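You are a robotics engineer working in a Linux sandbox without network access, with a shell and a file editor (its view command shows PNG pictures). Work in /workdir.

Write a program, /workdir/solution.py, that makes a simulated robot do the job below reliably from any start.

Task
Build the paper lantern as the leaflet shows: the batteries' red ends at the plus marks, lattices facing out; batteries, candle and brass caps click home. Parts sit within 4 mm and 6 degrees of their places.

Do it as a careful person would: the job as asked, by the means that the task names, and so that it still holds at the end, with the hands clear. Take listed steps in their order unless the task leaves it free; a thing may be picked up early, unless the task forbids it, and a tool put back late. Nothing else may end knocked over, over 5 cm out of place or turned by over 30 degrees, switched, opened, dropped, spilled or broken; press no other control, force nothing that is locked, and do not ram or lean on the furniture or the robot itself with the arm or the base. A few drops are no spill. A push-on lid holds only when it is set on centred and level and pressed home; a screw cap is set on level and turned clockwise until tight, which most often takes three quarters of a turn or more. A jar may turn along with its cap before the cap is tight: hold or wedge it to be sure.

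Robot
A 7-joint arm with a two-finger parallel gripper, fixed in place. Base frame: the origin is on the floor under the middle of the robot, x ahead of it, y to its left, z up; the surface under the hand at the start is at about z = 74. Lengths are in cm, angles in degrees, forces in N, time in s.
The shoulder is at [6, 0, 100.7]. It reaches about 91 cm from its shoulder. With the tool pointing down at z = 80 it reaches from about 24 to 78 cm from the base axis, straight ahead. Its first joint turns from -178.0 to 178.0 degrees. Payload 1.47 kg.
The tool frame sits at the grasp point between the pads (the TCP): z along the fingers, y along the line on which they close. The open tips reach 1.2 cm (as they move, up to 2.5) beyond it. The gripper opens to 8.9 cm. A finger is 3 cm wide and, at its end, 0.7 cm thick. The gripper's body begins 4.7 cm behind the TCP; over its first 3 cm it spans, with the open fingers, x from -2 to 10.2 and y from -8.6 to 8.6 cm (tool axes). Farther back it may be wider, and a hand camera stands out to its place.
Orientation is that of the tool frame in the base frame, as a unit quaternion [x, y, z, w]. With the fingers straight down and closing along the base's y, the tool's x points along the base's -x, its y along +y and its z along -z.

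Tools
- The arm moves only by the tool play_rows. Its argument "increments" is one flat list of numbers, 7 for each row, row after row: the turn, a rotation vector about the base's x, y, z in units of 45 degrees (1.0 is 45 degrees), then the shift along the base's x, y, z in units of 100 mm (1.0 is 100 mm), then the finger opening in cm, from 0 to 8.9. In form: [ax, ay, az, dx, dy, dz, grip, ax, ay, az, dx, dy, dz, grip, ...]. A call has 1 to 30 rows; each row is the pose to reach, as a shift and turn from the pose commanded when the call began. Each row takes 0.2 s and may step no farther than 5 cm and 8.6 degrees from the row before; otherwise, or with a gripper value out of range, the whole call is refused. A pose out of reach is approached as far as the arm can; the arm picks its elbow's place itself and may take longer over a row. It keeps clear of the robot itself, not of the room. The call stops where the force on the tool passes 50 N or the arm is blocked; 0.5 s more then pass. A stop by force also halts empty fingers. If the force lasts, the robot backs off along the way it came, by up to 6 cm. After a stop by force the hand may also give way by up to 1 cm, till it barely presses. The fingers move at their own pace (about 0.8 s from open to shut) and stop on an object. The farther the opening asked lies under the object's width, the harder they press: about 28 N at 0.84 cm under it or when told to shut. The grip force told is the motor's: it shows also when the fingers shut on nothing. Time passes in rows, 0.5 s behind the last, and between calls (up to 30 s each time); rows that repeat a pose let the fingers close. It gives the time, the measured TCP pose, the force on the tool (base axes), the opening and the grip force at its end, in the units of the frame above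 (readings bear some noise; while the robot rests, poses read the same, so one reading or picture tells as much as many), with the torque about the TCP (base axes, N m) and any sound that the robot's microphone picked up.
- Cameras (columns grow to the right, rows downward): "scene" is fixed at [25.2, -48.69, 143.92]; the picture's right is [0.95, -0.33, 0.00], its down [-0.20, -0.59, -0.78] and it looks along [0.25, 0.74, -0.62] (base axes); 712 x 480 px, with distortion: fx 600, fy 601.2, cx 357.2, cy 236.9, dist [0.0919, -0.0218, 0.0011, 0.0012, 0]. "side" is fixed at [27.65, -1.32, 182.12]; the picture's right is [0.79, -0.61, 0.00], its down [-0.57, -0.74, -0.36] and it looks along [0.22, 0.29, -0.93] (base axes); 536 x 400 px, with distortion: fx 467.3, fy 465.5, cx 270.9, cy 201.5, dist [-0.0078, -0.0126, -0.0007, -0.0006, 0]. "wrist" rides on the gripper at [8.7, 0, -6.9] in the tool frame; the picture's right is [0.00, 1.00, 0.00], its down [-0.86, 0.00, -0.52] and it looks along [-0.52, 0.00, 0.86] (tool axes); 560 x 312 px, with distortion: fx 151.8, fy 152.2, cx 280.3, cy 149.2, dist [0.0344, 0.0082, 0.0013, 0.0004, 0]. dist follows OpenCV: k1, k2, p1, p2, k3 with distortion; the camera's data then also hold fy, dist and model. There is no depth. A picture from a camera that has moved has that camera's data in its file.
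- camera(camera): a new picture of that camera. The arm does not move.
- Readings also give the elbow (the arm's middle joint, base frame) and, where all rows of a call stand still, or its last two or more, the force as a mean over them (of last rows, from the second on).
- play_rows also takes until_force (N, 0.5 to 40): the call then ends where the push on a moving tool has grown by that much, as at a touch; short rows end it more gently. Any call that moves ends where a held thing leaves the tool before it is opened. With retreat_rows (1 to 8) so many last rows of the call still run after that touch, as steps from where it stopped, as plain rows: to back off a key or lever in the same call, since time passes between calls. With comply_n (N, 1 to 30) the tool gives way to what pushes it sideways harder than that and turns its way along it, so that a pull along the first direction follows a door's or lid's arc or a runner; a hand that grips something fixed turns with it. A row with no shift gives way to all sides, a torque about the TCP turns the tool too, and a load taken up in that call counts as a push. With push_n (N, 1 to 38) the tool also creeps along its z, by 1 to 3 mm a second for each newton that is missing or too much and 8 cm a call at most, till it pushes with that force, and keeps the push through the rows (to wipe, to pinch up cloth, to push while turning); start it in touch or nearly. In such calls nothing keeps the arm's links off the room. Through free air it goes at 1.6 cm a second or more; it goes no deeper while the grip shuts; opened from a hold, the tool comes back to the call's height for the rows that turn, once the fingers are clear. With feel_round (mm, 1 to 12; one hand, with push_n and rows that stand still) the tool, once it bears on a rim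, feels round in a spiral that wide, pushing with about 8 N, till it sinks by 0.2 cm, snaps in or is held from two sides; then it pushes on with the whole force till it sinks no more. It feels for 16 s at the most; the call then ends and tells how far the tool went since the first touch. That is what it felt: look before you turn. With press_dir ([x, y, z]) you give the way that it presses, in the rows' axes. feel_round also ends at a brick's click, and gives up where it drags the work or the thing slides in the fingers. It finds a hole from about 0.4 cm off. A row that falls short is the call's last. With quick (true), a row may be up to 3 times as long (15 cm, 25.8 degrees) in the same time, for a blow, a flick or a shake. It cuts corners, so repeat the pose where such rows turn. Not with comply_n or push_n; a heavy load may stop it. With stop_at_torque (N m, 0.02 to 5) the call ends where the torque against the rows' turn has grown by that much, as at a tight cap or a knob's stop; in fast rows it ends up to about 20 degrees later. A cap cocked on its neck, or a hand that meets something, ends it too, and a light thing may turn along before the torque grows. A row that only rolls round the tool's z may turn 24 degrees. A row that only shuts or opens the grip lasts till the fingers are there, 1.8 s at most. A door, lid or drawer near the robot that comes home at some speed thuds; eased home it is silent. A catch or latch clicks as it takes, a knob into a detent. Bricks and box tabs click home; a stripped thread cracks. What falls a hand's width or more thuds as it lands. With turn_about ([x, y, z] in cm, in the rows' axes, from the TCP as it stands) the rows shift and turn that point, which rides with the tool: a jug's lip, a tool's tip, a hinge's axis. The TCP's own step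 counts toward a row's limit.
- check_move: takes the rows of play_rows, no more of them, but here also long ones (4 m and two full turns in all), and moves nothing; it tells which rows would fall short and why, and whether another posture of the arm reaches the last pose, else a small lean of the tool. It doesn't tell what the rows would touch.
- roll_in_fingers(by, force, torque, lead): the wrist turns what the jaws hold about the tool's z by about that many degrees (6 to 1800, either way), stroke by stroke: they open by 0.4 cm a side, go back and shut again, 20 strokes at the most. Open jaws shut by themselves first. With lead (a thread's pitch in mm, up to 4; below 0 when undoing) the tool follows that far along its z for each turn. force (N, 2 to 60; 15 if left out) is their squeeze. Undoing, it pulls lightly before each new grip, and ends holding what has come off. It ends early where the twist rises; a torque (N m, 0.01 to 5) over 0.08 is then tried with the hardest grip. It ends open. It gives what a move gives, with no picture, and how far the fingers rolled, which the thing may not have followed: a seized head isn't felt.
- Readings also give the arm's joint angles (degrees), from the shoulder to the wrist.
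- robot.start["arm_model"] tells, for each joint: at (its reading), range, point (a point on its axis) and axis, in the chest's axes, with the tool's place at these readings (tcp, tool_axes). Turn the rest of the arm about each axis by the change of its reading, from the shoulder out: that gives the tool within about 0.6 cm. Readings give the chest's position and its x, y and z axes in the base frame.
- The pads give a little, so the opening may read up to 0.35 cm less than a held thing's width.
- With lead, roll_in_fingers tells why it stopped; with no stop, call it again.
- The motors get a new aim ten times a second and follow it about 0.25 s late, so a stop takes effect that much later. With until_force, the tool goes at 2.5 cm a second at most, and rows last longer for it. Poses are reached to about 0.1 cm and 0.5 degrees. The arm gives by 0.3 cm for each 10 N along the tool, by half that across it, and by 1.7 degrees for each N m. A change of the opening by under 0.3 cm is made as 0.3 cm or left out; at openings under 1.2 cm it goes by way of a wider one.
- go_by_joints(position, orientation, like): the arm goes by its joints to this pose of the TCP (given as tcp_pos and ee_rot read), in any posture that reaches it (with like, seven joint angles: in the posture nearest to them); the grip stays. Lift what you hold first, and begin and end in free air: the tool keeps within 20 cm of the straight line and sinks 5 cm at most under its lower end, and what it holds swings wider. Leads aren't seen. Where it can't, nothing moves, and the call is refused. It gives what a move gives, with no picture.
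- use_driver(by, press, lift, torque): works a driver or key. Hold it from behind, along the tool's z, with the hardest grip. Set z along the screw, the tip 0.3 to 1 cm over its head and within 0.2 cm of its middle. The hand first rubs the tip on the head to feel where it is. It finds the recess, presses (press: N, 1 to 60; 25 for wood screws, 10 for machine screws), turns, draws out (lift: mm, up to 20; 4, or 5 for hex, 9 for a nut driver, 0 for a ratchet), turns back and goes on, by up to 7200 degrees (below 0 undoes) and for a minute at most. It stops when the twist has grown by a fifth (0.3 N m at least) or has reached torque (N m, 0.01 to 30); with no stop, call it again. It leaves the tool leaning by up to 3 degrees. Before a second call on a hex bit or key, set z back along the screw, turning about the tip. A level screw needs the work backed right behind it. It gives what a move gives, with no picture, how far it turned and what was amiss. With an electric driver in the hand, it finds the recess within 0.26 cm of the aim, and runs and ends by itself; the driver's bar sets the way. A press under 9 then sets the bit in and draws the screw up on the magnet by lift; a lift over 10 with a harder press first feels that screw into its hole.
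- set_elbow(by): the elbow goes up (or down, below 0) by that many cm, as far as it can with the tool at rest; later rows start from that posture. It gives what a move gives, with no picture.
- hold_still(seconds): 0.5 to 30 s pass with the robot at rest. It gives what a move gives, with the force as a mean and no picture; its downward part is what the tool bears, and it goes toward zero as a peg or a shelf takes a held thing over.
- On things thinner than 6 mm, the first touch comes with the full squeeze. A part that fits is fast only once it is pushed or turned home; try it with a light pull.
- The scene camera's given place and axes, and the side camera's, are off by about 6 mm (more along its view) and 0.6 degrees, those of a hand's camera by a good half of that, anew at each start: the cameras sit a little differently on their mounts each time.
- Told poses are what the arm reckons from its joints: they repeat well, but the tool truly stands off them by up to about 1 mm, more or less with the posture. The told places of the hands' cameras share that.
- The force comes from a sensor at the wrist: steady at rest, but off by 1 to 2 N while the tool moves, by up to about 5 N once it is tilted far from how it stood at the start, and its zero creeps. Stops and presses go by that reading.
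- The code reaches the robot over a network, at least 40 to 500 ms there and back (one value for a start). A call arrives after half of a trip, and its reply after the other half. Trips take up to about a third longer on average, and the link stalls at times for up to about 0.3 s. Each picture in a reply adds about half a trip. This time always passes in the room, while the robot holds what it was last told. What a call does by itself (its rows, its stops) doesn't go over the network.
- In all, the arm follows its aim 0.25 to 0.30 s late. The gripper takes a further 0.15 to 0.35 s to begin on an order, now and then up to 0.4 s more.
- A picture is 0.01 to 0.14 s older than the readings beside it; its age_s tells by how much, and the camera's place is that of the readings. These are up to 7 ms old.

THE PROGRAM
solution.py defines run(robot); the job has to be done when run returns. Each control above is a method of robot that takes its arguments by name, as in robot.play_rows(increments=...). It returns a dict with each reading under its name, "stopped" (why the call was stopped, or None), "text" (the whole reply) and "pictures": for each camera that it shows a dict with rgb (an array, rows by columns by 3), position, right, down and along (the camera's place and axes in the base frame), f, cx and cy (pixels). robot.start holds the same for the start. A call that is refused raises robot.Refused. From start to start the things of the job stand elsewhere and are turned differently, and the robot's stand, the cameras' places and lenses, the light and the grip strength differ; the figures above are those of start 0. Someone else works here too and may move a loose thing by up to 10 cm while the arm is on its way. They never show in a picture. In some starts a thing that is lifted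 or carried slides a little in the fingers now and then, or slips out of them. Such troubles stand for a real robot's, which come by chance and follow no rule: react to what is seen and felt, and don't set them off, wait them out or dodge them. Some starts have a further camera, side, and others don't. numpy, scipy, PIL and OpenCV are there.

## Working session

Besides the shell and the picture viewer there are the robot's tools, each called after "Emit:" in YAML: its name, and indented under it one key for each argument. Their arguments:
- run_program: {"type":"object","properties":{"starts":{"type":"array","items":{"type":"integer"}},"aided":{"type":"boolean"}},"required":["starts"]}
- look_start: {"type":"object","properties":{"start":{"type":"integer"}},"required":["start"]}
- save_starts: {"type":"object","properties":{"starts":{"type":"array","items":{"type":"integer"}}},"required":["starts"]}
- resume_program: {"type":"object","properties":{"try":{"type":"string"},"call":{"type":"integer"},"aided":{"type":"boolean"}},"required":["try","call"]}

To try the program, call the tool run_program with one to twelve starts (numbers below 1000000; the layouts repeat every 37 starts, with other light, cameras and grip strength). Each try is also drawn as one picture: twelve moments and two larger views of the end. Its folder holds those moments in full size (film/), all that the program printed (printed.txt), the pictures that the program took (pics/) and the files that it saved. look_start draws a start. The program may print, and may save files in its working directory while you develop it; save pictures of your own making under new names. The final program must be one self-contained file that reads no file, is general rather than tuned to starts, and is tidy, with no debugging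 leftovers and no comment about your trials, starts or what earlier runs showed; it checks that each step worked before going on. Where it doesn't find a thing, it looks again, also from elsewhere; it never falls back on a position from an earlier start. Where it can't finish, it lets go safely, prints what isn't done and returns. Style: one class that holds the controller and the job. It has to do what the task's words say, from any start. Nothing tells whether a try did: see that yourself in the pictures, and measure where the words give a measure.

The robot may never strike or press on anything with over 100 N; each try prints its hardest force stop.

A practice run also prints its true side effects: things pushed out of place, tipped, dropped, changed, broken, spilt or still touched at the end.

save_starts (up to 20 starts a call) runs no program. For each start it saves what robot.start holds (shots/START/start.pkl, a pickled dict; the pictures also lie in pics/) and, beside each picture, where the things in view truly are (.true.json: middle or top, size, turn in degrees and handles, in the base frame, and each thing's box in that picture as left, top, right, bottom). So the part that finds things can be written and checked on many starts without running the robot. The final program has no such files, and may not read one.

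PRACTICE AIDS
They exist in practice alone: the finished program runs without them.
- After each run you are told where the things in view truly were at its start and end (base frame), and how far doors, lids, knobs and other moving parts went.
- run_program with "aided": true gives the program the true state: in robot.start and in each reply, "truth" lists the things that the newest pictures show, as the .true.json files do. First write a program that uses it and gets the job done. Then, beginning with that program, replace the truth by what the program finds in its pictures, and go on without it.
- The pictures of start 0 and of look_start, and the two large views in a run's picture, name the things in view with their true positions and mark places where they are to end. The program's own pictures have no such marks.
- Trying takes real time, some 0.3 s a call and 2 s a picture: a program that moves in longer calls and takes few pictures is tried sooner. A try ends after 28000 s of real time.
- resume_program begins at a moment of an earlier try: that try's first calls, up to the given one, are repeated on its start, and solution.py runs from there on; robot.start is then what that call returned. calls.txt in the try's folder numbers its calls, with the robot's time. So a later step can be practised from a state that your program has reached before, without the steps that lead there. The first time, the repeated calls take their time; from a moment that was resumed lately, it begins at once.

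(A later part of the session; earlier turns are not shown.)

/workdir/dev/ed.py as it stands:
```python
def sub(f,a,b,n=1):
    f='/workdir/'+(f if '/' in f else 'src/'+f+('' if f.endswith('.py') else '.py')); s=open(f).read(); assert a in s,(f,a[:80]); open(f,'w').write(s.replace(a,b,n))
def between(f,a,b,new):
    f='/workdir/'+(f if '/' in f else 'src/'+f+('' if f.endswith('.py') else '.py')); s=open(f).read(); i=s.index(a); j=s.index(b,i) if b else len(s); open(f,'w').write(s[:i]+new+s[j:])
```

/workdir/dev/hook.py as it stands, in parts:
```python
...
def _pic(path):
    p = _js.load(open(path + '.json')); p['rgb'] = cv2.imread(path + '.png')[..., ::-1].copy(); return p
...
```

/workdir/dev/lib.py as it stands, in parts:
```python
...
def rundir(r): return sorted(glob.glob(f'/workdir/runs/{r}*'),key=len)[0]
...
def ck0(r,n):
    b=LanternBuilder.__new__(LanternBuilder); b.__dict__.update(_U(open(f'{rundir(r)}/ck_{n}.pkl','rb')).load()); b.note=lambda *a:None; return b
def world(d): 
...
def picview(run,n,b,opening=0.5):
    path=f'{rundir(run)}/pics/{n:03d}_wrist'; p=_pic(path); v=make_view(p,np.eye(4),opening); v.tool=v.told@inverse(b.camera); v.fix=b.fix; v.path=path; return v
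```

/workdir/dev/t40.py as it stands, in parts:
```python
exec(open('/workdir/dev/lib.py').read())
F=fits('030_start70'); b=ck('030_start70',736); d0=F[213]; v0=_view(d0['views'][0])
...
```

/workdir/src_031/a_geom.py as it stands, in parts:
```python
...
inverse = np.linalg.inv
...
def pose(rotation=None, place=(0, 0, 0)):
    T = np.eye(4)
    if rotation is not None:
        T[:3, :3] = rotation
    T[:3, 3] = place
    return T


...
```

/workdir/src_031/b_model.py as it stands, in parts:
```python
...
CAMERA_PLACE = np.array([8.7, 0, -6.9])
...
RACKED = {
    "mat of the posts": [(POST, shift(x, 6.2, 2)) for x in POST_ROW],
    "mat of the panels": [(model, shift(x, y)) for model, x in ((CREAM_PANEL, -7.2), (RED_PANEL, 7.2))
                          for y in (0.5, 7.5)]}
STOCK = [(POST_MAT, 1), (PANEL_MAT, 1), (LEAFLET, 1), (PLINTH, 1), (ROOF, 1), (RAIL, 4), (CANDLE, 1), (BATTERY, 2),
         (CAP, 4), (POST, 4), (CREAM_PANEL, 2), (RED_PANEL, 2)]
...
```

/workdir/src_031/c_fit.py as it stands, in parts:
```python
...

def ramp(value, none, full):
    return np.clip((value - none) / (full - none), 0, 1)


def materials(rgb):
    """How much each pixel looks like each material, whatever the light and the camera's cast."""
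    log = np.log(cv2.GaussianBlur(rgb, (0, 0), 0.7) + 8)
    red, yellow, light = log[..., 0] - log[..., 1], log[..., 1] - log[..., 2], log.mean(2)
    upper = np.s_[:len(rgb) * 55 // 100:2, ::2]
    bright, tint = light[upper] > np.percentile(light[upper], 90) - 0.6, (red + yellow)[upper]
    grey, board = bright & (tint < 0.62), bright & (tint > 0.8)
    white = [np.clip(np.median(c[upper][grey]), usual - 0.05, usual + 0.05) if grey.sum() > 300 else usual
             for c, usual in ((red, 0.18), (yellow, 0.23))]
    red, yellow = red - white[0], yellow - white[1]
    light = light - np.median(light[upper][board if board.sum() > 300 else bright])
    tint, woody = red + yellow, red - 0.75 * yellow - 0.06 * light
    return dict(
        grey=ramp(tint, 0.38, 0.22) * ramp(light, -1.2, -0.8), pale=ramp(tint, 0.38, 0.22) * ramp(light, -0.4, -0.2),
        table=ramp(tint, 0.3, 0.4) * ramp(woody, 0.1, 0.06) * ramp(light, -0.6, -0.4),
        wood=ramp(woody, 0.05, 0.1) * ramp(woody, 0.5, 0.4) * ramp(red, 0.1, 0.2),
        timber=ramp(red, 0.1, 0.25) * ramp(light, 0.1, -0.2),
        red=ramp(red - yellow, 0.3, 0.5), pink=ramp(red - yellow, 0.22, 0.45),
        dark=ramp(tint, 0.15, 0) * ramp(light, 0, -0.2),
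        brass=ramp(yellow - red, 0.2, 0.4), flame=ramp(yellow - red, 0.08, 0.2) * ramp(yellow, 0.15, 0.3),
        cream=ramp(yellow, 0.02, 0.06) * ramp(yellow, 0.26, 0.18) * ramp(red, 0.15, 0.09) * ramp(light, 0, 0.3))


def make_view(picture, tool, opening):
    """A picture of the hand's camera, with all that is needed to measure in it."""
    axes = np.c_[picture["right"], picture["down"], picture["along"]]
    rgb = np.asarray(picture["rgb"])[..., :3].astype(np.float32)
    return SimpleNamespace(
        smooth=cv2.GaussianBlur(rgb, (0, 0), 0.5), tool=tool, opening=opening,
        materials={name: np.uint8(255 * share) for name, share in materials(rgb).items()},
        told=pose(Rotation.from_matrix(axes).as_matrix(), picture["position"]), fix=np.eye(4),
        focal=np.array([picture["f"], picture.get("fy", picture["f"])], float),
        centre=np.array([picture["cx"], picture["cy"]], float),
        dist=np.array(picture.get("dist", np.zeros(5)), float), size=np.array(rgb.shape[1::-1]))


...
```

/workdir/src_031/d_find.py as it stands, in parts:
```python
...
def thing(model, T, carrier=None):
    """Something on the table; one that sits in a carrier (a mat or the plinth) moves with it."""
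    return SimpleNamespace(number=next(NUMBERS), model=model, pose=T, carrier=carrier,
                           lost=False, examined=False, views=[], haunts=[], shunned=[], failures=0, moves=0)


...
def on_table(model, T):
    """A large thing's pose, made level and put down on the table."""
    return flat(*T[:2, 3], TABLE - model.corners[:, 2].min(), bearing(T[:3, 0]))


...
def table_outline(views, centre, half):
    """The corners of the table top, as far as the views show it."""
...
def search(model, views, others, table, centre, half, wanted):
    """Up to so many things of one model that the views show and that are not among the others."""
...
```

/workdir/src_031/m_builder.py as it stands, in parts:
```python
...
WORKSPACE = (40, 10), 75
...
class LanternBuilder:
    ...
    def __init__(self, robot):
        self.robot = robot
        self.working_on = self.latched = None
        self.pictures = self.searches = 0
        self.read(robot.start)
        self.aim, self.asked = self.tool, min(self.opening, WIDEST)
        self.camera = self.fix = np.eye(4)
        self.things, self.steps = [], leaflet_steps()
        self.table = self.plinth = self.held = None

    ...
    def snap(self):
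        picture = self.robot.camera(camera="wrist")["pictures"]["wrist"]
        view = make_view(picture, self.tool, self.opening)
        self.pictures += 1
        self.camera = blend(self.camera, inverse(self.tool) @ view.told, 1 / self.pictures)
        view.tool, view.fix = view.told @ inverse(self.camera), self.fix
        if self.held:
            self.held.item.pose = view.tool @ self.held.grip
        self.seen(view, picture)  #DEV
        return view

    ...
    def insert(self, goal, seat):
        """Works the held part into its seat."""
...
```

```bash
cd /workdir && sed -n 401,800p src/m_builder.py
```

```text
    def has_slid(self):
        """Whether the held part lies much otherwise than when the fingers closed on it."""
        held = self.held
        distance, angle = apart(held.taken @ shift(*held.manner.anchor), held.grip @ shift(*held.manner.anchor))
        return distance > 0.6 or angle > 2.5 or held.shaky

    def pick(self, item, plan):
        """Takes a thing as planned and lifts it; tells whether the plan still fitted it."""
        planned = item.pose @ plan.grasp
        self.travel(standoff(item, planned), plan.opening)
        if not self.relocate(item, item.views + [self.snap()]):
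            item.lost = True
            self.inspect(item)
            return False
        tool = item.pose @ plan.grasp
        distance, angle = apart(planned, tool)
        if distance > 0.6 or angle > 7:
            return False
        before = standoff(item, tool)
        self.line(before)
        self.play(straight_leg(before, tool @ shift(z=-0.6), 0.4) + straight_leg(tool @ shift(z=-0.6), tool, 0.15), until_force=5)
        if apart(self.tool, tool)[0] > 0.25:
            self.line(before)
            raise RuntimeError(f"the fingers met something at a {item.model.name}")
        self.set_fingers(plan.manner.thinnest - 0.9)
        if not plan.manner.thinnest - 0.3 < self.opening < plan.manner.width + (0.3 if plan.manner.cost else 0.11):
            self.set_fingers(plan.opening)
            self.line(before)
            raise RuntimeError(f"the fingers did not get hold of a {item.model.name}")
        grip = straightened(inverse(self.tool) @ item.pose, plan.manner)
        self.held = SimpleNamespace(item=item, grip=grip, taken=grip, manner=plan.manner, width=self.opening,
                                    origin=item.pose, shaky=False)
        item.haunts, item.carrier, item.views = [(item.pose, item.carrier)], None, []
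        self.rise(lift_of(item) + 1.5, 0.8)
        self.check_hold()
        if self.held.shaky:
            self.put_back()
            raise RuntimeError(f"a {item.model.name} was badly held")
        self.measure_hold(self.snap())
        return True

    def let_go(self, rise):
        """Opens the fingers a little and draws them up."""
        held, self.held = self.held, None
        held.item.pose = self.tool @ held.grip
        self.set_fingers(held.manner.width + RELEASE)
        self.rise(rise, 1.2)

    def lower(self, goal, force=4.0, step=0.1):
        """Goes slowly to a pose or to a touch before it; gives the height that is left."""
        self.line(goal, step, until_force=force)
        self.check_hold()
        return self.tool[2, 3] - goal[2, 3]

    def touch_down(self, place):
        """Lowers the held thing until it bears on something, with the tool at about this pose."""
        self.travel(moved(place, HOVER * Z))
        if self.lower(moved(place, 0.7 * Z), 4, 0.5) > 0.3:
            self.rise(0.5)
        self.lower(moved(place, -1.0 * Z), 3, 0.08)

    def square_up(self, stand):
        """Lets the held panel settle on its lower edge between loosened fingers, and takes it anew, upright."""
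        held = self.held
        panel = self.tool @ held.grip
        panel = flat(*panel[:2, 3], stand[2, 3], bearing(panel[:3, 0]))
        upright = panel @ shift(z=held.manner.anchor[2]) @ turn(X if held.grip[0, 0] > 0 else Y, 180)
        self.set_fingers(held.manner.width + RELEASE)
        self.play(straight_leg(self.aim, upright, 0.4, 3), until_force=6)
        self.set_fingers(held.manner.width - 0.9)
        panel = inverse(self.tool) @ panel
        self.rise(HOVER, 0.8)
        self.check_hold()
        view = self.snap()
        result = max((fit(held.item.model, view.tool @ panel @ shift(x), [view], (0.3, 0.01, 0.03, 0.2, 0.2, 0.3), (), (4, 3, 2, 1.5, 1.5))
                      for x in np.arange(-1.5, 1.6, 0.25)), key=lambda other: other.score)
        self.note("squared", judged(result, [view], ()), vec(inverse(view.tool @ panel) @ result.pose))  #DEV
        held.grip = held.taken = straightened(inverse(view.tool) @ result.pose, held.manner)
        held.width, held.shaky = self.opening, False

    def set_aside(self, plan):
        """Puts the held thing on a free place; a panel, which can't stand alone, is only taken anew there."""
        item, corners = self.held.item, self.held.item.model.corners

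        def place():
            T = plan.goal @ inverse(self.held.grip)
            if np.ptp(apply(plan.goal, corners)[:, 2]) < 13:
                T = pose(plan.place[:3, :3], (plan.place @ inverse(self.held.grip @ plan.grasp))[:3, 3])
            return moved(T, (apply(plan.goal, corners)[:, 2].min() - apply(T @ self.held.grip, corners)[:, 2].min()) * Z)

        self.travel(moved(place(), HOVER * Z))
        self.measure_hold(self.snap())
        self.touch_down(place())
        item.moves += 1
        if item.model in PANELS:
            return self.square_up(plan.goal)
        self.let_go(HOVER + 2)
        item.pose, item.haunts = plan.goal, [(plan.goal, None)]

    def put_back(self):
        """Lets the held thing go where it was taken."""
        if self.held:
            self.touch_down(self.held.origin @ inverse(self.held.grip))
            self.let_go(HOVER + 2)

    # ------------------------------------------------------------ mounting

    def enter(self, seat_tool, seat):
        """Feels round a seat until the held part dips into it; gives the tool's pose at the seat."""
        depth, first = min(0.7, seat.entry - 0.05), 2 * seat.tries % 7
        for offset in SEARCH_PATTERN[first:] + SEARCH_PATTERN[:first]:
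            T = moved(seat_tool, (*offset, 0))
            if self.lower(moved(T, (seat.entry + 0.35) * Z), 5, 0.5) > 0.3:
                break
            left = self.lower(moved(T, (seat.entry - depth) * Z))
            self.note("probe", None, np.round(offset, 2), round(left, 2), vec(self.tool @ inverse(self.aim))[3:], (self.tool - self.aim)[:3, 3], self.force)  #DEV
            if left < depth - (0.35 if seat.entry > 1 else 0.05):
                return T
            self.line(moved(T, (seat.entry + 0.35) * Z))
        raise RuntimeError(f"a {seat.model.name} did not go into its seat")

    def enter_grooves(self, panel):
        """Dips one lower corner of the held panel into its groove, then the other; gives the tool's pose at the seat.

        The panel then weaves on its way down, so that a post which it has only pushed aside falls back over it.
        """
        side = np.sign(self.held.grip[0, 0])
        corner, to_tool = shift(side * 5.45), inverse(self.held.grip)

        def at(height, along, lean, first, second):
            slant = turn(Z, np.degrees(side * (first - second) / 10.9)) @ turn(Y, side * lean)
            return panel @ shift(side * along, first, 12 + height) @ corner @ slant @ inverse(corner) @ to_tool

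        for first in ACROSS:
            if self.lower(at(0.35, -0.12, 4.5, first, 0), 4, 0.5) > 0.3:
                raise RuntimeError("a panel met something over its grooves")
            left = self.lower(at(-0.5, -0.12, 4.5, first, 0), 3, 0.08)
            self.note("corner A", None, first, round(left, 2), apply(inverse(panel) @ self.tool @ self.held.grip, [(side * 5.45, 0, 0), (-side * 5.45, 0, 0)]).ravel(), self.force, self.reply["ft_torque"])  #DEV
            if left < 0.2:
                break
            self.line(at(0.35, -0.12, 4.5, first, 0))
        else:
            raise RuntimeError("a panel did not go into its first groove")
        for second, along in zip(ACROSS, itertools.cycle((0.15, 0.25, 0.25))):
            self.line(at(-0.5, along, 4.5, first, second))
            self.play(straight_leg(self.aim, at(-0.55, along, 0, first, second), 1, 0.45), until_force=3)
            corners = apply(inverse(panel) @ self.tool @ self.held.grip, [(side * 5.45, 0, 0), (-side * 5.45, 0, 0)])
            self.note("corner B", None, second, corners.ravel(), self.force, self.reply["ft_torque"], bool(self.reply["stopped"]))  #DEV
            if corners[1, 2] < 11.7:
                weave = [(0.3 * np.sin(a), -0.7 - a / 3.5) for a in np.linspace(0, 4 * np.pi, 17)]
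                self.play([at(height, 0, 0, across, across) for across, height in weave], until_force=6)
                return panel @ to_tool
            self.line(at(-0.5, along, 4.5, first, second))
        raise RuntimeError("a panel did not go into its second groove")

    def work_in(self, T, seat):
        """Lowers the held part to its seat, with small circles where it may hang on an edge; gives the height left."""
        least, most = WORKING.get(seat.key[0], (0, 4))
        x, y = self.plinth.pose[:3, 0], self.plinth.pose[:3, 1] * (seat.model is not BATTERY)
        for count, radius in enumerate((0.2, 0.3, 0.45, 0.6, None)):
            left = self.lower(moved(T, -0.3 * Z), 4) - 0.3
            self.note("lowered", None, round(left, 2), self.force)  #DEV
            if count == most or count >= least and left < 0.2:
                return left
            centre = moved(T, (left - 0.15) * Z)
            self.play([moved(centre, radius * (np.cos(a) * x + np.sin(a) * y)) for a in np.linspace(0, 4 * np.pi, 13)] + [centre])

    def interlock(self, T):
        """Sways the held rail on its pins under a light push until its notches take; gives the height left.

        The posts lean along with it, so the circles have to be wide before one rail slides on the other.
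        """
        for count, radius in enumerate((*SWAYS, None)):
            left = self.lower(moved(T, -0.4 * Z), 4) - 0.4
            self.note("lowered", None, round(left, 2), self.force)  #DEV
            if 0.12 < left < 0.5:
                left = self.lower(moved(T, -0.8 * Z), 10, 0.15) - 0.8
                self.note("lowered", None, f"H{left:.2f}", self.force)  #DEV
            if left < 0.18 or radius is None:
                return left
            centre, angles = moved(T, (left - 0.25) * Z), (-1) ** count * np.linspace(0, 2.4 * np.pi, 30)
            radii = radius * np.minimum(1, np.minimum(np.arange(30), np.arange(30)[::-1]) / 3)
            self.play([moved(centre, self.plinth.pose[:3, :3] @ (r * np.cos(a), r * np.sin(a), 0)) for r, a in zip(radii, angles)])
            self.note("swayed", None, radius, round(self.tool[2, 3] - T[2, 3], 2), self.force, self.reply["ft_torque"])  #DEV

    def sits(self, item, seat, views):
        """Whether the views show a part in its seat, ready to be pressed home if it has to click."""
        self.measure_plinth(views)
        model, others = item.model, self.screens(item)
        T = moved(self.plinth.pose @ seat.pose, DETENT * (model.name in PRESSING) * Z)
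        results = [fit_level(model, moved(T, up * Z) @ turn(Y, np.degrees(slant / model.radius)) @ turn(X, roll), views,
                             (0.2, 0.2, 0.15, 2, 2, 2), others, (4, 3, 2, 1.5, 1.5))
                   for up, slant, roll in ((0, 0, 0), (0.6, 0, 0), (0.3, 0.4, 0), (0.3, -0.4, 0), (0.4, 0, 9), (0.4, 0, -9))]
        benefit = 0.18 if model.name in PRESSING else 0.05
        result = max(results, key=lambda other: other.score + benefit * (other is results[0]))
        self.note("check", result, round(misfit(model, result.pose, T), 2), apply(result.pose, model.middle) - apply(T, model.middle), np.round([r.score for r in results], 2))  #DEV
        item.pose = result.pose
        return result.score > 0.3 and misfit(model, result.pose, T) < SEATED

    def press_home(self, item, seat):
        """Presses a part down with the finger tips until it clicks."""
        top, opening = PRESSING[item.model.name]
        point, room = (self.plinth.pose @ seat.pose)[:3, 3] + top * Z, room_of(self.others(item))
        poses = [hand_pose(point + tip_reach(opening) * Z, bearing(self.plinth.pose[:3, 0]) + k * 90) for k in range(4)]
        T = min(poses, key=lambda T: strain(T) + apart(T, self.aim)[1] / 100 + 9 * (gap(T, hand_load(opening), room) < 0.1))
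        self.travel(moved(T, 3 * Z), opening)
        for _ in range(3):
            self.line(moved(T, 1.2 * Z))
            self.lower(moved(T, -0.2 * Z), 5, 0.15)
            touch = self.aim
            while item is not self.latched and self.force[2] < 39 and self.aim[2, 3] > T[2, 3] - 2.6:
                deeper = np.clip((42 - self.force[2]) / 30, 0.12, 0.3)
                if not self.line(moved(self.aim, np.r_[GIVE * self.force[:2], -deeper]), 0.2):
                    break
            self.note("pressed", None, item is self.latched, round(self.tool[2, 3] - T[2, 3], 2), self.force, self.opening)  #DEV
            self.play(straight_leg(self.aim, touch, 0.4) + straight_leg(touch, moved(T, 3 * Z), 1.5))
            if item is self.latched:
                return
        raise RuntimeError(f"a {item.model.name} did not click home")

    def hover(self, plan):
        """Brings the held part over its seat, by what the camera shows of both."""
        def wanted():
            return moved(self.plinth.pose @ plan.goal @ inverse(self.held.grip), plan.rise * Z)

        for _ in range(4):
            self.travel(wanted())
            view = self.snap()
            self.measure_hold(view)
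            if not self.measure_plinth([view]):
                self.find_plinth()
                raise RuntimeError("the plinth was not where it had been")
            distance, angle = apart(self.aim, wanted())
            if distance < 0.5 and angle < 3:
                return

    def insert(self, goal, seat):
        """Works the held part into its seat."""
        model = seat.model
        T = self.enter_grooves(goal) if model in PANELS else self.enter(goal @ inverse(self.held.grip), seat)
        if self.tool[2, 3] > T[2, 3] + 1.7:
            self.lower(moved(T, 0.8 * Z), 5, 0.3)
        left = self.interlock(T) if model is RAIL else self.work_in(T, seat)
        if left > 0.8:
            raise RuntimeError(f"a {model.name} stuck on its way down")

    def secure(self, item, seat):
        """Notes a part that sits in its seat as built, after pressing it home if it has to click."""
        if item.model.name in PRESSING and item is not self.latched:
            self.press_home(item, seat)
        item.pose, item.carrier, seat.part = self.plinth.pose @ seat.pose, self.plinth, item

    def mount(self, plan):
        """Carries the held part to its seat and puts it in."""
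        item, seat = self.held.item, plan.seat
        item.haunts.insert(0, (self.plinth.pose @ seat.pose, None))
        self.hover(plan)
        if self.held.shaky or item.model in PANELS and self.has_slid():
            raise RuntimeError(f"a {item.model.name} has slid in the fingers")
        goal = self.plinth.pose @ plan.goal
        try:
            self.insert(goal, seat)
        except RuntimeError:
            self.rise(max(1, goal[2, 3] + plan.rise - (self.aim @ self.held.grip)[2, 3]) if self.held else 4, 1.0)
            self.check_hold()
            raise
        finally:
            seat.tries += 1
        self.let_go(7)
        if not self.sits(item, seat, [self.snap()]) and not self.sits(item, seat, self.look_round(middle_of(item), 18 + item.model.radius)):
            self.inspect(item)
            measured = item.pose
            if not self.sits(item, seat, item.views):
                item.pose = measured
                raise RuntimeError(f"a {item.model.name} does not sit in its place")
        self.secure(item, seat)

    # ------------------------------------------------------------ the job

    def plan_for(self, item, seats):
        plans = (best_plan(item, seats, self.plinth, self.things, self.table, self.held, slack) for slack in (0, 0.15))
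        return next(filter(None, plans), None)

    def deliver(self, plan, seats):
        """Takes the held part where the plan says; after a mishap it tries anew, then sets the part down."""
        item = self.held.item
        for attempt in range(9):
            try:
                self.mount(plan) if plan.seat else self.set_aside(plan)
                take_anew = False
            except RuntimeError as trouble:
                self.note("MISHAP", None, trouble)  #DEV
                if not self.held:
                    raise
                item.shunned += [plan.place] * (not self.has_slid())
                patience = 0 if item.model in PANELS else 3 if item.model is POST else 1
                take_anew = attempt > patience or self.held.shaky or item.model in PANELS and self.has_slid()
            plan = self.held and (take_anew and self.plan_for(item, []) or self.plan_for(item, seats))
            if not plan:
                break
            self.note("replan", None, plan.seat and plan.seat.key, f"cost {plan.cost:.1f} tilt {tilt_of(plan.place):.0f}", plan.place[:3, 3])  #DEV
        self.put_back()

    def choose(self, seats):
        """The loose part to take next for some seats; one that lies on the plinth comes first."""
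        model = seats[0].model

        def rank(item):
            in_the_way = np.abs(apply(inverse(self.plinth.pose), middle_of(item))[:2]).max() < 8
            distance = reach_to(middle_of(item))
            return item.failures - 3 * in_the_way, -distance if model in PANELS else distance

        for _ in range(3):
            loose = [item for item in self.things if item.model is model and item.carrier is not self.plinth]
            if model is RAIL:
                for item in loose:
                    if not item.examined:
                        with contextlib.suppress(RuntimeError):
                            self.inspect(item)
                loose = sorted(loose, key=lambda item: -item.pose[2, 2] * seats[0].pose[2, 2])[:len(seats)]
            if loose:
                return min(loose, key=rank)
            self.search_table(model)
        raise RuntimeError(f"no {model.name} was found")

    def fetch(self, item, seats):
        """One attempt at putting a part into one of the seats, or at making it ready for that."""
        item.failures += 1
        self.working_on = item
        self.inspect(item)
        for seat in seats:
            if item.failures % 3 and misfit(item.model, item.pose, self.plinth.pose @ seat.pose) < SEATED:
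                return self.secure(item, seat)
        for _ in range(3):
            plan = self.plan_for(item, seats)
            if plan is None:
                return self.make_room(item, seats)
            self.note("plan", None, item.model.name, plan.seat and plan.seat.key, f"cost {plan.cost:.1f} open {plan.opening:.1f} gap {plan.gap:.2f} tilt {tilt_of(item.pose @ plan.grasp):.0f}/{tilt_of(plan.place):.0f}", vec(plan.grasp))  #DEV
            tool = item.pose @ plan.grasp
            try:
                taken = self.pick(item, plan)
            except RuntimeError:
                item.shunned.append(tool)
                raise
            if taken:
                item.failures = 0
                return self.deliver(plan, seats)

    def make_room(self, item, seats):
        """Sets aside a neighbour that keeps the hand from a part."""
        near = [other for other in self.others(item) if other.carrier is not self.plinth and not is_large(other.model) and other.model not in PANELS
                and np.linalg.norm(middle_of(other) - middle_of(item)) < 9 + other.model.radius + item.model.radius]
        for other in sorted(near, key=lambda other: np.linalg.norm(middle_of(other) - middle_of(item))) if seats else ():
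            if best_plan(item, seats, self.plinth, self.others(other), self.table):
                self.note("MAKING ROOM", None, item.model.name, other.model.name)  #DEV
                return self.fetch(other, [])
        raise RuntimeError(f"there is no way to take a {item.model.name}")

    def build(self):
        if self.plinth is None:  #DEV
            self.survey()  #DEDENT
        for name, seats in self.steps:
            for _ in range(5 * len(seats) + 6):
                free = [seat for seat in seats if seat.part is None]
                if free:
                    self.checkpoint(name)  #DEV
                    item = self.choose(free)
                    try:
                        self.fetch(item, free)
                    except RuntimeError as trouble:
                        self.note("TROUBLE", None, trouble)  #DEV
                        if self.held or item.failures > 7:
                            raise
            if any(seat.part is None for seat in seats):
                raise RuntimeError(f"the {name} are not all in place")

    def withdraw(self):
        """Takes the hand up and away, empty."""
        if self.held:
            self.let_go(2)
        self.follow_route(raised(self.place_about_axis(), 110))

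    def run(self):
        for task in (self.build, self.put_back, self.withdraw):
            try:
                task()
            except (RuntimeError, self.robot.Refused) as trouble:
                print("Stopped:", trouble)
        missing = [name for name, seats in self.steps if any(seat.part is None for seat in seats)]
        print("Not done: " + ", ".join(missing) if missing else "The lantern is built.")


def run(robot):
    LanternBuilder(robot).run()
```

```bash
cd /workdir && cat > dev/t42.py <<'E'
import cv2,glob,numpy as np,re
np.set_printoptions(precision=2,suppress=True,linewidth=200)
def tones(rgb):
    log=np.log(cv2.GaussianBlur(rgb,(0,0),.7)+8)
    return np.dstack([log[...,0]-log[...,1],log[...,1]-log[...,2],log.mean(2)])
def cast(rgb):
    u=tones(rgb)[:len(rgb)*55//100:2,::2].reshape(-1,3)
    h=u[u[:,2]>np.percentile(u[:,2],90)-.6,:2]
    c=np.array([.18,.23])
    for _ in range(3):
        c=np.median(h-np.outer((h-c).sum(1)>.32,(.27,.37)),0)
    return c
runs={}
for d in sorted(glob.glob('/workdir/runs/0[23]*_start*')):
    fs=sorted(glob.glob(d+'/pics/0[0-2]*wrist.png'))[:9]
    if len(fs)>5: runs[int(d.split('start')[1])]=fs
rows=[]
for s,fs in sorted(runs.items()):
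    C=np.array([cast(cv2.imread(f)[...,::-1].astype(np.float32)) for f in fs])
    m=np.median(C[:5],0); rows.append(np.r_[s,m,C[0]-m,C[1]-m,np.abs(C-m).max(0)])
R=np.array(rows)
for q in (0,5,50,95,100): print(q,np.percentile(R[:,1:],q,axis=0))
print(R[np.argsort(R[:,1]+R[:,2])][[0,1,2,-4,-3,-2,-1]])
E
python dev/t42.py; ls runs/031_start76 runs/031_start76/pics | head -40; cat dev/hook.py
```

```text
0 [ 0.08  0.14 -0.11 -0.03 -0.09 -0.01  0.01  0.01]
5 [ 0.14  0.19 -0.   -0.01 -0.01 -0.01  0.01  0.02]
50 [ 0.18  0.23  0.    0.   -0.   -0.    0.02  0.02]
95 [0.22 0.26 0.02 0.   0.01 0.03 0.04 0.03]
100 [0.31 0.29 0.1  0.01 0.02 0.03 0.11 0.21]
[[63.    0.08  0.15  0.06 -0.   -0.    0.    0.06  0.02]
 [14.    0.13  0.18 -0.   -0.01  0.    0.    0.01  0.02]
 [67.    0.13  0.18  0.01  0.   -0.01 -0.01  0.01  0.02]
 [36.    0.23  0.26  0.   -0.   -0.01 -0.    0.01  0.02]
 [70.    0.23  0.26  0.   -0.01 -0.01 -0.    0.02  0.02]
 [60.    0.23  0.26  0.   -0.   -0.01 -0.01  0.01  0.02]
 [76.    0.31  0.29  0.   -0.01  0.    0.    0.11  0.21]]
runs/031_start76:
calls.log
calls.txt
film
film.png
fits.pkl
log.txt
mine
pics
printed.txt
solution.py
truth.log

runs/031_start76/pics:
000_scene.json
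000_scene.png
000_side.json
000_side.png
000_wrist.json
000_wrist.png
005_wrist.json
005_wrist.png
007_wrist.json
007_wrist.png
010_wrist.json
010_wrist.png
012_wrist.json
012_wrist.png
015_wrist.json
015_wrist.png
018_wrist.json
018_wrist.png
021_wrist.json
021_wrist.png
024_wrist.json
024_wrist.png
027_wrist.json
027_wrist.png


# ================================================================ DEV ONLY
import pickle as _pk, time as _tm, os as _os, json as _js, traceback as _tb, io as _io
np.set_printoptions(precision=2, suppress=True, linewidth=220)
def vec(T): return np.r_[T[:3,3],np.degrees(Rotation.from_matrix(T[:3,:3]).as_rotvec())]
_NAMED = {m.name: m for m, _ in STOCK}
_NAMED.update({f'{n}#{k}': w for n, ws in WAYS.items() for k, w in enumerate(ws)})
_TRUE = {'battery': 'lantern battery', 'post': 'grooved post', 'rail': 'top rail', 'roof': 'lantern roof', 'plinth': 'lantern plinth', 'lantern': 'lantern plinth', 'cream panel': 'cream lattice panel', 'red panel': 'red lattice panel'}
_IDS = {id(v): k for k, v in _NAMED.items()}
def _pic(path):
    p = _js.load(open(path + '.json')); p['rgb'] = cv2.imread(path + '.png')[..., ::-1].copy(); return p
def _view(meta):
    if '/pics/' in meta['path']:
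        import glob; want = meta['tool'][:3, 3] + meta['tool'][:3, :3] @ CAMERA_PLACE
        meta['path'] = min(glob.glob(_os.path.dirname(meta['path']) + '/*wrist.json'), key=lambda f: np.linalg.norm(_js.load(open(f))['position'] - want))[:-5]
    v = make_view(_pic(meta['path']), meta['tool'], meta['opening']); v.fix = meta['fix']; v.path = meta['path']; return v
def _meta(v): return dict(path=v.path, tool=v.tool, opening=v.opening, fix=v.fix)
class _P(_pk.Pickler):
    def persistent_id(s, o):
        if id(o) in _IDS: return _IDS[id(o)]
        if isinstance(o, SimpleNamespace) and hasattr(o, 'smooth'): return _pk.dumps(_meta(o)).hex()
class _U(_pk.Unpickler):
    cache = {}
    def persistent_load(s, k):
        if k in _NAMED: return _NAMED[k]
        if k not in s.cache: s.cache[k] = _view(_pk.loads(bytes.fromhex(k)))
        return s.cache[k]
class _Robot:
    def __init__(s, r, n=0): s.r = r; s.n = n; s.start = r.start; s.Refused = r.Refused; s.f = open('calls.log', 'w', buffering=1); s.truth = []; s.tf = open('truth.log', 'w', buffering=1)
    def __getattr__(s, name):
        def call(**kw):
            d = getattr(s.r, name)(**kw); s.n += 1
            if name == 'camera' and d.get('truth') is not None:
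                s.truth = d['truth']['things'] if isinstance(d['truth'], dict) else d['truth']
                print(s.n, _js.dumps([[t['name'], t.get('centre'), t.get('yaw'), t.get('tilt')] for t in s.truth]), file=s.tf)
            inc = kw.get('increments'); o = {k: v for k, v in kw.items() if k != 'increments'}
            extra = [l for l in d['text'].split('\n') if l.split(':')[0] not in ('time', 'tcp_pos', 'ee_rot', 'ft_force', 'ft_torque', 'grip_width', 'finger_force', 'joint angles', 'elbow', 'chest position', 'chest axes', "joints allow a turn about the tool's z of")]
            print(s.n, d.get('time'), name, f'{len(inc)//7}r g{inc[-1]:.1f}' if inc else '', o or '', d.get('tcp_pos'), 'F', d.get('ft_force'), 'T', d.get('ft_torque'), 'w', d.get('grip_width'), d.get('finger_force'), np.round(d.get('joint angles', [])).astype(int).tolist(), ' | '.join(extra)[:260] if name != 'camera' else '', file=s.f)
            return d
        return call
class _Dev(LanternBuilder):
    def seen(s, v, picture):
        if True:
            _os.makedirs('mine', exist_ok=True); v.path = f'{_os.getcwd()}/mine/{s.robot.n:03d}_wrist'; p = dict(picture)
            cv2.imwrite(v.path + '.png', np.asarray(p.pop('rgb'))[..., 2::-1]); _js.dump({k: np.asarray(x).tolist() for k, x in p.items()}, open(v.path + '.json', 'w'))
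    def note(s, tag, r, *rest):
        head = f'{s.robot.n} {s.reply["time"]:.0f}s {tag}'
        if r is not None:
            s.k += 1; head += f' #{s.k} {r.model.name} s{r.score:.2f} c{r.colour:.2f} n{r.seen:.0f} at{apply(r.pose, r.model.middle)}'
            name = _TRUE.get(r.model.name); mid = apply(r.pose, (r.model.corners.min(0) + r.model.corners.max(0)) / 2 if r.model is POST else r.model.middle)
            near = min([t for t in s.robot.truth if t['name'] == name], key=lambda t: np.linalg.norm(mid - t['centre']), default=None)
            if near:
                e = mid - near['centre']; lw = r.pose[:3, 2 if r.model is BATTERY else 0]
                head += f' err{e} yaw{(bearing(lw) - near["yaw"] + 45) % 90 - 45:.0f} t{near["tilt"]}'
            _pk.dump(dict(k=s.k, n=s.robot.n, tag=tag, model=r.model.name, pose=r.pose, views=[_meta(v) for v in r.views], things=[(t.model.name, t.pose, t.lost) for t in s.things]), s.fits); s.fits.flush()
        print(head, *rest, file=s.log)
        if tag.isupper() and s.shown < 6: s.shown += 1; print(head[:60], *rest[:1])
    def checkpoint(s, name):
        with open(f'ck_{s.robot.n}.pkl', 'wb') as f: _P(f).dump({k: v for k, v in s.__dict__.items() if k not in ('robot', 'log', 'fits', 'reply', 'base', 'shown')})
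        s.note('--- ' + name, None, f'cpu {_tm.process_time():.0f}')
        if name == CONFIG.get('stop'): raise SystemExit
        if CONFIG.get('collect'):
            out = []
            for t in sorted([t for t in s.things if t.carrier is None and not is_large(t.model)], key=lambda t: bearing(middle_of(t) - SHOULDER)):
                vs = []
                try:
                    for k in range(3): vs.append(s.look_at(middle_of(t), 15 + t.model.radius / 2, earlier=vs))
                except RuntimeError as e: s.note('TROUBLE', None, e)
                out.append((t, vs))
            with open('collect.pkl', 'wb') as f: _P(f).dump((s.things, s.table, out))
            raise SystemExit
def run(robot):
    global NUMBERS
    n = 0
    if CONFIG.get('resume'): n = CONFIG['resume'][1]
    b = _Dev(_Robot(robot, n)); b.k = b.shown = 0; b.base = n; b.log = open('log.txt', 'w', buffering=1); b.fits = open('fits.pkl', 'wb')
    if n:
        b.__dict__.update(_U(open(f'/workdir/runs/{CONFIG["resume"][0]}/ck_{n}.pkl', 'rb')).load()); NUMBERS = itertools.count(1000 + n * 10)
    try: b.run(); b.note('END', None, f'cpu {_tm.process_time():.0f}')
    except SystemExit: pass
    except Exception: print(_tb.format_exc()[-900:]); print(_tb.format_exc(), file=b.log)
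```

```bash
cd /workdir && cat dev/ed.py && cat > dev/p33.py <<'E'
from ed import *
between('c_fit','def materials(rgb):','    tint, woody =','''def tones(rgb):
    """Redness, yellowness and lightness of each pixel, and of a sample of the bright ones clear of the fingers."""
    log = np.log(cv2.GaussianBlur(np.float32(rgb)[..., :3], (0, 0), 0.7) + 8)
    every = np.dstack([log[..., 0] - log[..., 1], log[..., 1] - log[..., 2], log.mean(2)])
    upper = every[:len(every) * 55 // 100:2, ::2].reshape(-1, 3)
    return every, upper[upper[:, 2] > np.percentile(upper[:, 2], 90) - 0.6]


def colour_cast(rgb):
    """The redness and yellowness of grey, from a wide view that shows mostly grey things and the table top."""
    hues, cast = tones(rgb)[1][:, :2], np.array([0.18, 0.23])
    for _ in range(3):
        cast = np.median(hues - np.outer((hues - cast).sum(1) > TABLE_HUE.sum() / 2, TABLE_HUE), axis=0)
    return cast


def materials(rgb, cast):
    """How much each pixel looks like each material, whatever the light and the camera's cast."""
    every, bright = tones(rgb)
    tint = (bright[:, :2] - cast).sum(1)
    grey, board = bright[tint < 0.21], bright[tint > 0.39]
    white = np.clip(np.median(grey[:, :2], axis=0), cast - 0.05, cast + 0.05) if len(grey) > 300 else cast
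    red, yellow, light = np.float32(every - (*white, np.median((board if len(board) > 300 else bright)[:, 2]))).transpose(2, 0, 1)
''')
sub('c_fit','''def ramp(value''','''TABLE_HUE = np.array([0.27, 0.37])


def ramp(value''')
sub('c_fit','def make_view(picture, tool, opening):','def make_view(picture, tool, opening, cast):')
sub('c_fit','materials(rgb).items()','materials(rgb, cast).items()')
sub('m_builder','''        view = make_view(picture, self.tool, self.opening)
''','''        if self.plinth is None:
            self.casts.append(colour_cast(picture["rgb"]))
        view = make_view(picture, self.tool, self.opening, np.median(self.casts, axis=0))
''')
sub('m_builder','''        self.camera = self.fix = np.eye(4)
''','''        self.camera = self.fix = np.eye(4)
        self.casts = [colour_cast(robot.start["pictures"]["wrist"]["rgb"])]
''')
E
cd dev && python p33.py && cd .. && sed -n 1,45p src/c_fit.py; cat runs/031_start76/log.txt | cut -c1-170
```

```text
def sub(f,a,b,n=1):
    f='/workdir/'+(f if '/' in f else 'src/'+f+('' if f.endswith('.py') else '.py')); s=open(f).read(); assert a in s,(f,a[:80]); open(f,'w').write(s.replace(a,b,n))
def between(f,a,b,new):
    f='/workdir/'+(f if '/' in f else 'src/'+f+('' if f.endswith('.py') else '.py')); s=open(f).read(); i=s.index(a); j=s.index(b,i) if b else len(s); open(f,'w').write(s[:i]+new+s[j:])


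# ---------------------------------------------------------------- pictures

TABLE_HUE = np.array([0.27, 0.37])


def ramp(value, none, full):
    return np.clip((value - none) / (full - none), 0, 1)


def tones(rgb):
    """Redness, yellowness and lightness of each pixel, and of a sample of the bright ones clear of the fingers."""
    log = np.log(cv2.GaussianBlur(np.float32(rgb)[..., :3], (0, 0), 0.7) + 8)
    every = np.dstack([log[..., 0] - log[..., 1], log[..., 1] - log[..., 2], log.mean(2)])
    upper = every[:len(every) * 55 // 100:2, ::2].reshape(-1, 3)
    return every, upper[upper[:, 2] > np.percentile(upper[:, 2], 90) - 0.6]


def colour_cast(rgb):
    """The redness and yellowness of grey, from a wide view that shows mostly grey things and the table top."""
    hues, cast = tones(rgb)[1][:, :2], np.array([0.18, 0.23])
    for _ in range(3):
        cast = np.median(hues - np.outer((hues - cast).sum(1) > TABLE_HUE.sum() / 2, TABLE_HUE), axis=0)
    return cast


def materials(rgb, cast):
    """How much each pixel looks like each material, whatever the light and the camera's cast."""
    every, bright = tones(rgb)
    tint = (bright[:, :2] - cast).sum(1)
    grey, board = bright[tint < 0.21], bright[tint > 0.39]
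    white = np.clip(np.median(grey[:, :2], axis=0), cast - 0.05, cast + 0.05) if len(grey) > 300 else cast
    red, yellow, light = np.float32(every - (*white, np.median((board if len(board) > 300 else bright)[:, 2]))).transpose(2, 0, 1)
    tint, woody = red + yellow, red - 0.75 * yellow - 0.06 * light
    return dict(
        grey=ramp(tint, 0.38, 0.22) * ramp(light, -1.2, -0.8), pale=ramp(tint, 0.38, 0.22) * ramp(light, -0.4, -0.2),
        table=ramp(tint, 0.3, 0.4) * ramp(woody, 0.1, 0.06) * ramp(light, -0.6, -0.4),
        wood=ramp(woody, 0.05, 0.1) * ramp(woody, 0.5, 0.4) * ramp(red, 0.1, 0.2),
        timber=ramp(red, 0.1, 0.25) * ramp(light, 0.1, -0.2),
        red=ramp(red - yellow, 0.3, 0.5), pink=ramp(red - yellow, 0.22, 0.45),
        dark=ramp(tint, 0.15, 0) * ramp(light, 0, -0.2),
        brass=ramp(yellow - red, 0.2, 0.4), flame=ramp(yellow - red, 0.08, 0.2) * ramp(yellow, 0.15, 0.3),
        cream=ramp(yellow, 0.02, 0.06) * ramp(yellow, 0.26, 0.18) * ramp(red, 0.15, 0.09) * ramp(light, 0, 0.3))

10 15s found #1 mat of the posts s0.34 c0.58 n1503 at[ 83.67 -14.33  75.39]
22 37s found #2 leaflet s0.26 c0.73 n1521 at[52.39  9.89 86.58]
23 42s END cpu 10
```

```bash
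cd /workdir && python - <<'E'
import sys; sys.path.insert(0,'dev')
from ed import *
sub('dev/hook.py',"meta['tool'], meta['opening']); v.fix = meta['fix'];","meta['tool'], meta['opening'], meta.get('cast', np.array([.18, .23]))); v.cast = meta.get('cast', np.array([.18, .23])); v.fix = meta['fix'];")
sub('dev/hook.py',"opening=v.opening, fix=v.fix)","opening=v.opening, fix=v.fix, cast=v.cast)")
sub('dev/hook.py',"        if True:\n","        if True:\n            v.cast = np.median(s.casts, 0)\n")
sub('dev/lib.py',"v=make_view(p,np.eye(4),opening)","v=make_view(p,np.eye(4),opening,np.median(getattr(b,'casts',[[.18,.23]]),0))")
sub('dev/lib.py',"b.note=lambda *a:None; return b","b.note=lambda *a:None; b.__dict__.setdefault('casts',[np.array([.18,.23])]); return b")
E
cat > dev/t43.py <<'E'
from lib import *
import json
for run in sys.argv[1:]:
    d=rundir(run); fs=sorted(glob.glob(d+'/pics/0*wrist.png'))[:5]
    P=[_pic(f[:-4]) for f in fs]; casts=[colour_cast(P[0]['rgb'])]; views=[]
    for p in P[1:]:
        casts.append(colour_cast(p['rgb'])); v=make_view(p,np.eye(4),8.9,np.median(casts,0))
        cam=pose(np.c_[[0,1,0],[-.857,0,-.515],[-.515,0,.857]],CAMERA_PLACE); v.tool=v.told@inverse(cam); views.append(v)
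    table=table_outline(views,*WORKSPACE); things=[]; out=[]
    for m,n in STOCK[:4]:
        for r in search(m,views,things,table,*WORKSPACE,1):
            t=thing(m,on_table(m,r.pose) ); things+=[t]+[thing(part,t.pose@T,t) for part,T in RACKED.get(m.name,())]; out.append(f'{m.name[-6:]} s{r.score:.2f} c{r.colour:.2f} {r.pose[:2,3]}')
    print(run,np.median(casts,0),round(cv2.contourArea(table)),' | '.join(out))
E
cd dev && python t43.py 031_start76 028_start63 028_start60 028_start70 031_start67 031_start72; head -1 ../runs/031_start76/truth.log | cut -c1-700
```

```text
4 [["lantern plinth", [36.8, -15.9, 76.0], 148.0, 0], ["grooved post", [44.9, -33.6, 83.0], -90.0, 0], ["grooved post", [44.9, -40.1, 83.0], -90.0, 0], ["grooved post", [44.9, -46.6, 83.0], -90.0, 0], ["grooved post", [44.9, -53.1, 83.0], -90.0, 0], ["cream lattice panel", [43.4, 21.7, 80.7], -89.0, 0], ["red lattice panel", [43.7, 7.3, 80.7], -89.0, 0], ["cream lattice panel", [50.4, 21.8, 80.7], -89.0, 0], ["red lattice panel", [50.7, 7.4, 80.7], -89.0, 0], ["top rail", [24.5, -37.9, 75.4], -90.0, 0], ["top rail", [29.5, -37.9, 75.4], -90.0, 0], ["top rail", [34.5, -37.9, 75.4], -90.0, 180], ["top rail", [39.5, -37.9, 75.4], -90.0, 180], ["lantern roof", [33.2, 7.3, 77.1], -89.0, 0], ["lanTraceback (most recent call last):
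  File "/workdir/dev/t43.py", line 5, in <module>
    P=[_pic(f[:-4]) for f in fs]; casts=[colour_cast(P[0]['rgb'])]; views=[]
       ^^^^
NameError: name '_pic' is not defined
```

```bash
cd /workdir/dev && sed -i 's/^import json/from lib import _pic/' t43.py && python t43.py 031_start76 028_start63 028_start60 028_start70 031_start67 031_start72
```

```text
031_start76 [0.31 0.29] 8555  posts s0.73 c0.97 [ 38.67 -43.47] | panels s0.58 c0.52 [43.23 14.4 ] | eaflet s0.80 c1.00 [ 69.42 -25.77] | plinth s0.48 c0.85 [ 37.09 -16.07]
028_start63 [0.08 0.15] 6833  posts s0.52 c1.00 [ 61.49 -38.02] | panels s0.35 c0.99 [62.85 20.5 ] | eaflet s0.57 c0.96 [ 92.03 -14.26] | plinth s0.36 c0.92 [61.15 -9.47]
028_start60 [0.23 0.26] 7843  posts s0.66 c1.00 [63.5   6.65] | panels s0.58 c0.53 [22.71 50.5 ] | eaflet s0.60 c1.00 [56.37 51.55] | plinth s0.55 c0.98 [46.39 27.87]
028_start70 [0.23 0.26] 7051  posts s0.54 c0.99 [64.19 16.65] | panels s0.49 c0.81 [16.86 60.86] | eaflet s0.64 c1.00 [65.08 54.93] | plinth s0.60 c0.99 [39.14 43.42]
031_start67 [0.13 0.18] 6444  posts s0.51 c1.00 [64.97 21.93] | panels s0.53 c0.97 [22.96 65.63] | eaflet s0.46 c0.99 [67.12 56.82] | plinth s0.53 c0.98 [43.95 47.17]
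031_start72 [0.21 0.25] 8989  posts s0.77 c0.91 [ 45.8  -32.36] | panels s0.73 c0.54 [45.21 24.35] | eaflet s0.63 c1.00 [71.63  0.5 ] | plinth s0.68 c0.95 [41.04 -5.09]
```

```bash
cd /workdir && grep -h -E "refit #[0-9]+ (mat|leaflet)" runs/0[23]*_start*/log.txt | python -c "
import sys,re,collections
import numpy as np
D=collections.defaultdict(list)
for l in sys.stdin:
    m=re.search(r'refit #\d+ (.*) s([\d.]+) c([\d.]+) n(\d+) at\[.*?\] ([\d.]+)',l); D[m[1]].append([float(m[k]) for k in (2,3,4,5)])
for k,v in D.items(): print(k,len(v),np.percentile(v,(0,5,50),axis=0).round(2).tolist())
"; grep -h -E "found #[0-9]+ (mat|leaflet|plinth)" runs/0[23]*_start*/log.txt | python -c "
import sys,re,collections
import numpy as np
D=collections.defaultdict(list)
for l in sys.stdin:
    m=re.search(r'^(\d+) .*found #\d+ (.*) s([\d.]+) c([\d.]+) n(\d+)',l); D[m[2]].append([float(m[k]) for k in (1,3,4,5)])
for k,v in D.items(): print(k,len(v),np.percentile(v,(0,5,50,100),axis=0).round(2).tolist())
"; cd dev; (python t43.py $(ls ../runs | grep -E '^02[2-7]_start' | awk -F_start '!s[$2]++' | head -30) > /tmp/a.txt & python t43.py $(ls ../runs | grep -E '^02[2-7]_start' | awk -F_start '!s[$2]++' | tail -n +31) > /tmp/b.txt; wait); cat /tmp/a.txt /tmp/b.txt | python -c "
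import sys,re
n=0
for l in sys.stdin:
    s=[float(x) for x in re.findall(r' s([\d.]+)',l)]; n+=1
    if len(s)<4 or min(s)<.36: print(l.strip())
print(n)"
```

```text
mat of the posts 87 [[0.52, 0.4, 1678.0, 0.38], [0.55, 0.4, 1717.8, 0.43], [0.67, 0.4, 1974.0, 0.59]]
mat of the panels 87 [[0.39, 0.0, 1647.0, 0.36], [0.52, 0.4, 1689.9, 0.42], [0.64, 0.4, 1803.0, 0.53]]
leaflet 87 [[0.32, 0.83, 373.0, 0.03], [0.45, 0.92, 421.3, 0.12], [0.58, 1.0, 611.0, 0.62]]
mat of the posts 88 [[9.0, 0.34, 0.58, 1032.0], [9.0, 0.38, 0.79, 1070.05], [9.0, 0.57, 0.98, 1314.0], [12.0, 0.82, 1.0, 1635.0]]
mat of the panels 92 [[9.0, 0.37, 0.38, 844.0], [9.0, 0.41, 0.45, 1088.65], [9.0, 0.57, 0.68, 1262.0], [310.0, 0.79, 1.0, 1559.0]]
leaflet 88 [[9.0, 0.26, 0.55, 400.0], [9.0, 0.38, 0.77, 422.4], [9.0, 0.58, 1.0, 627.0], [22.0, 0.9, 1.0, 1521.0]]
plinth 95 [[9.0, 0.29, 0.56, 1114.0], [9.0, 0.34, 0.73, 1178.5], [9.0, 0.51, 0.92, 1748.0], [3228.0, 0.71, 1.0, 3004.0]]
022_start1 [0.18 0.23] 7098  posts s0.39 c0.98 [62.1  14.52] | panels s0.48 c0.72 [20.62 58.22] | eaflet s0.54 c1.00 [69.74 45.97] | plinth s0.34 c0.91 [38.4  30.77]
022_start14 [0.13 0.18] 8901  posts s0.44 c0.94 [ 45.79 -23.96] | panels s0.48 c0.56 [45.73 36.66] | eaflet s0.61 c1.00 [73.74  6.99] | plinth s0.35 c0.81 [47.78  4.13]
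022_start3 [0.21 0.25] 8139  posts s0.47 c1.00 [74.12  6.13] | panels s0.37 c0.62 [27.13 52.16] | eaflet s0.38 c0.55 [66.92 52.25] | plinth s0.33 c0.93 [53.43 27.88]
025_start32 [0.14 0.21] 8923  posts s0.52 c0.97 [ 48.85 -24.31] | panels s0.44 c0.56 [45.91 36.23] | eaflet s0.48 c1.00 [74.93 10.25] | plinth s0.35 c0.91 [48.49  3.19]
025_start35 [0.2  0.26] 9002  posts s0.47 c0.91 [ 46.28 -32.08] | panels s0.58 c0.43 [44.98 24.84] | eaflet s0.33 c0.96 [72.23  1.72] | plinth s0.47 c0.91 [41.27 -4.61]
026_start40 [0.12 0.19] 7588  posts s0.37 c0.98 [73.84  6.35] | panels s0.49 c0.61 [26.16 52.62] | eaflet s0.26 c0.73 [67.76 53.47] | plinth s0.46 c0.96 [52.82 28.55]
026_start41 [0.18 0.23] 8647  posts s0.53 c0.46 [45.73 21.77] | eaflet s0.44 c0.93 [75.39 -2.4 ] | plinth s0.51 c0.88 [ 46.06 -14.39]
027_start53 [0.18 0.22] 7782  posts s0.48 c1.00 [57.54 15.03] | eaflet s0.58 c0.98 [56.23 56.66] | plinth s0.43 c0.97 [40.23 33.76]
51
```

```bash
cd /workdir && for r in 026_start41 027_start53; do head -6 runs/$r/log.txt | cut -c1-150; ls runs/$r/pics | grep 'wrist.png' | head -7 | tr '\n' ' '; ls runs/$r/mine | grep png | head -6| tr '\n' ' '; echo; done
```

```text
10 15s found #1 mat of the posts s0.36 c0.87 n1241 at[ 47.96 -41.7   75.44]
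10 15s found #2 mat of the panels s0.54 c0.59 n1326 at[45.73 21.77 75.07]
10 15s found #3 leaflet s0.44 c0.93 n684 at[82.61 -3.99 86.56]
10 15s found #4 plinth s0.51 c0.88 n1531 at[ 46.05 -14.39  75.97] err[-0.15 -0.19 -0.03] yaw0 t0
19 36s calibrated #5 plinth s0.69 c0.83 n5329 at[ 46.15 -14.22  75.98] err[-0.05 -0.02 -0.02] yaw0 t0 [0.72 0.63 0.7  0.68] [ 0.14 -0.24  0.43 -0.26 -
27 48s refit #6 mat of the posts s0.64 c1.00 n1910 at[ 47.9  -40.58  75.41] 0.66 [-0.06  1.12  0.01] [0.1  0.   0.87]
000_wrist.png 005_wrist.png 007_wrist.png 010_wrist.png 012_wrist.png 016_wrist.png 019_wrist.png 004_wrist.png 006_wrist.png 008_wrist.png 010_wrist.png 013_wrist.png 015_wrist.png 
11 19s found #1 mat of the posts s0.48 c1.00 n1304 at[57.54 15.03 75.38]
11 19s found #2 leaflet s0.58 c0.98 n583 at[61.58 61.79 86.55]
11 19s found #3 plinth s0.43 c0.97 n1767 at[40.23 33.76 75.89] err[ 0.53  0.16 -0.11] yaw-1 t0
23 45s found #4 mat of the panels s0.48 c0.64 n1324 at[16.03 54.73 75.04]
31 65s calibrated #5 plinth s0.62 c0.86 n5095 at[39.64 33.55 75.98] err[-0.06 -0.05 -0.02] yaw-0 t0 [0.62 0.58 0.64 0.62] [ 0.15  0.36 -0.49 -0.41  0.
40 82s refit #6 mat of the posts s0.67 c0.40 n1969 at[56.76 15.06 75.42] 0.63 [-0.78  0.03  0.02] [-0.   -0.04  0.17]
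000_wrist.png 006_wrist.png 008_wrist.png 011_wrist.png 014_wrist.png 017_wrist.png 021_wrist.png 005_wrist.png 007_wrist.png 009_wrist.png 011_wrist.png 013_wrist.png 016_wrist.png 
```

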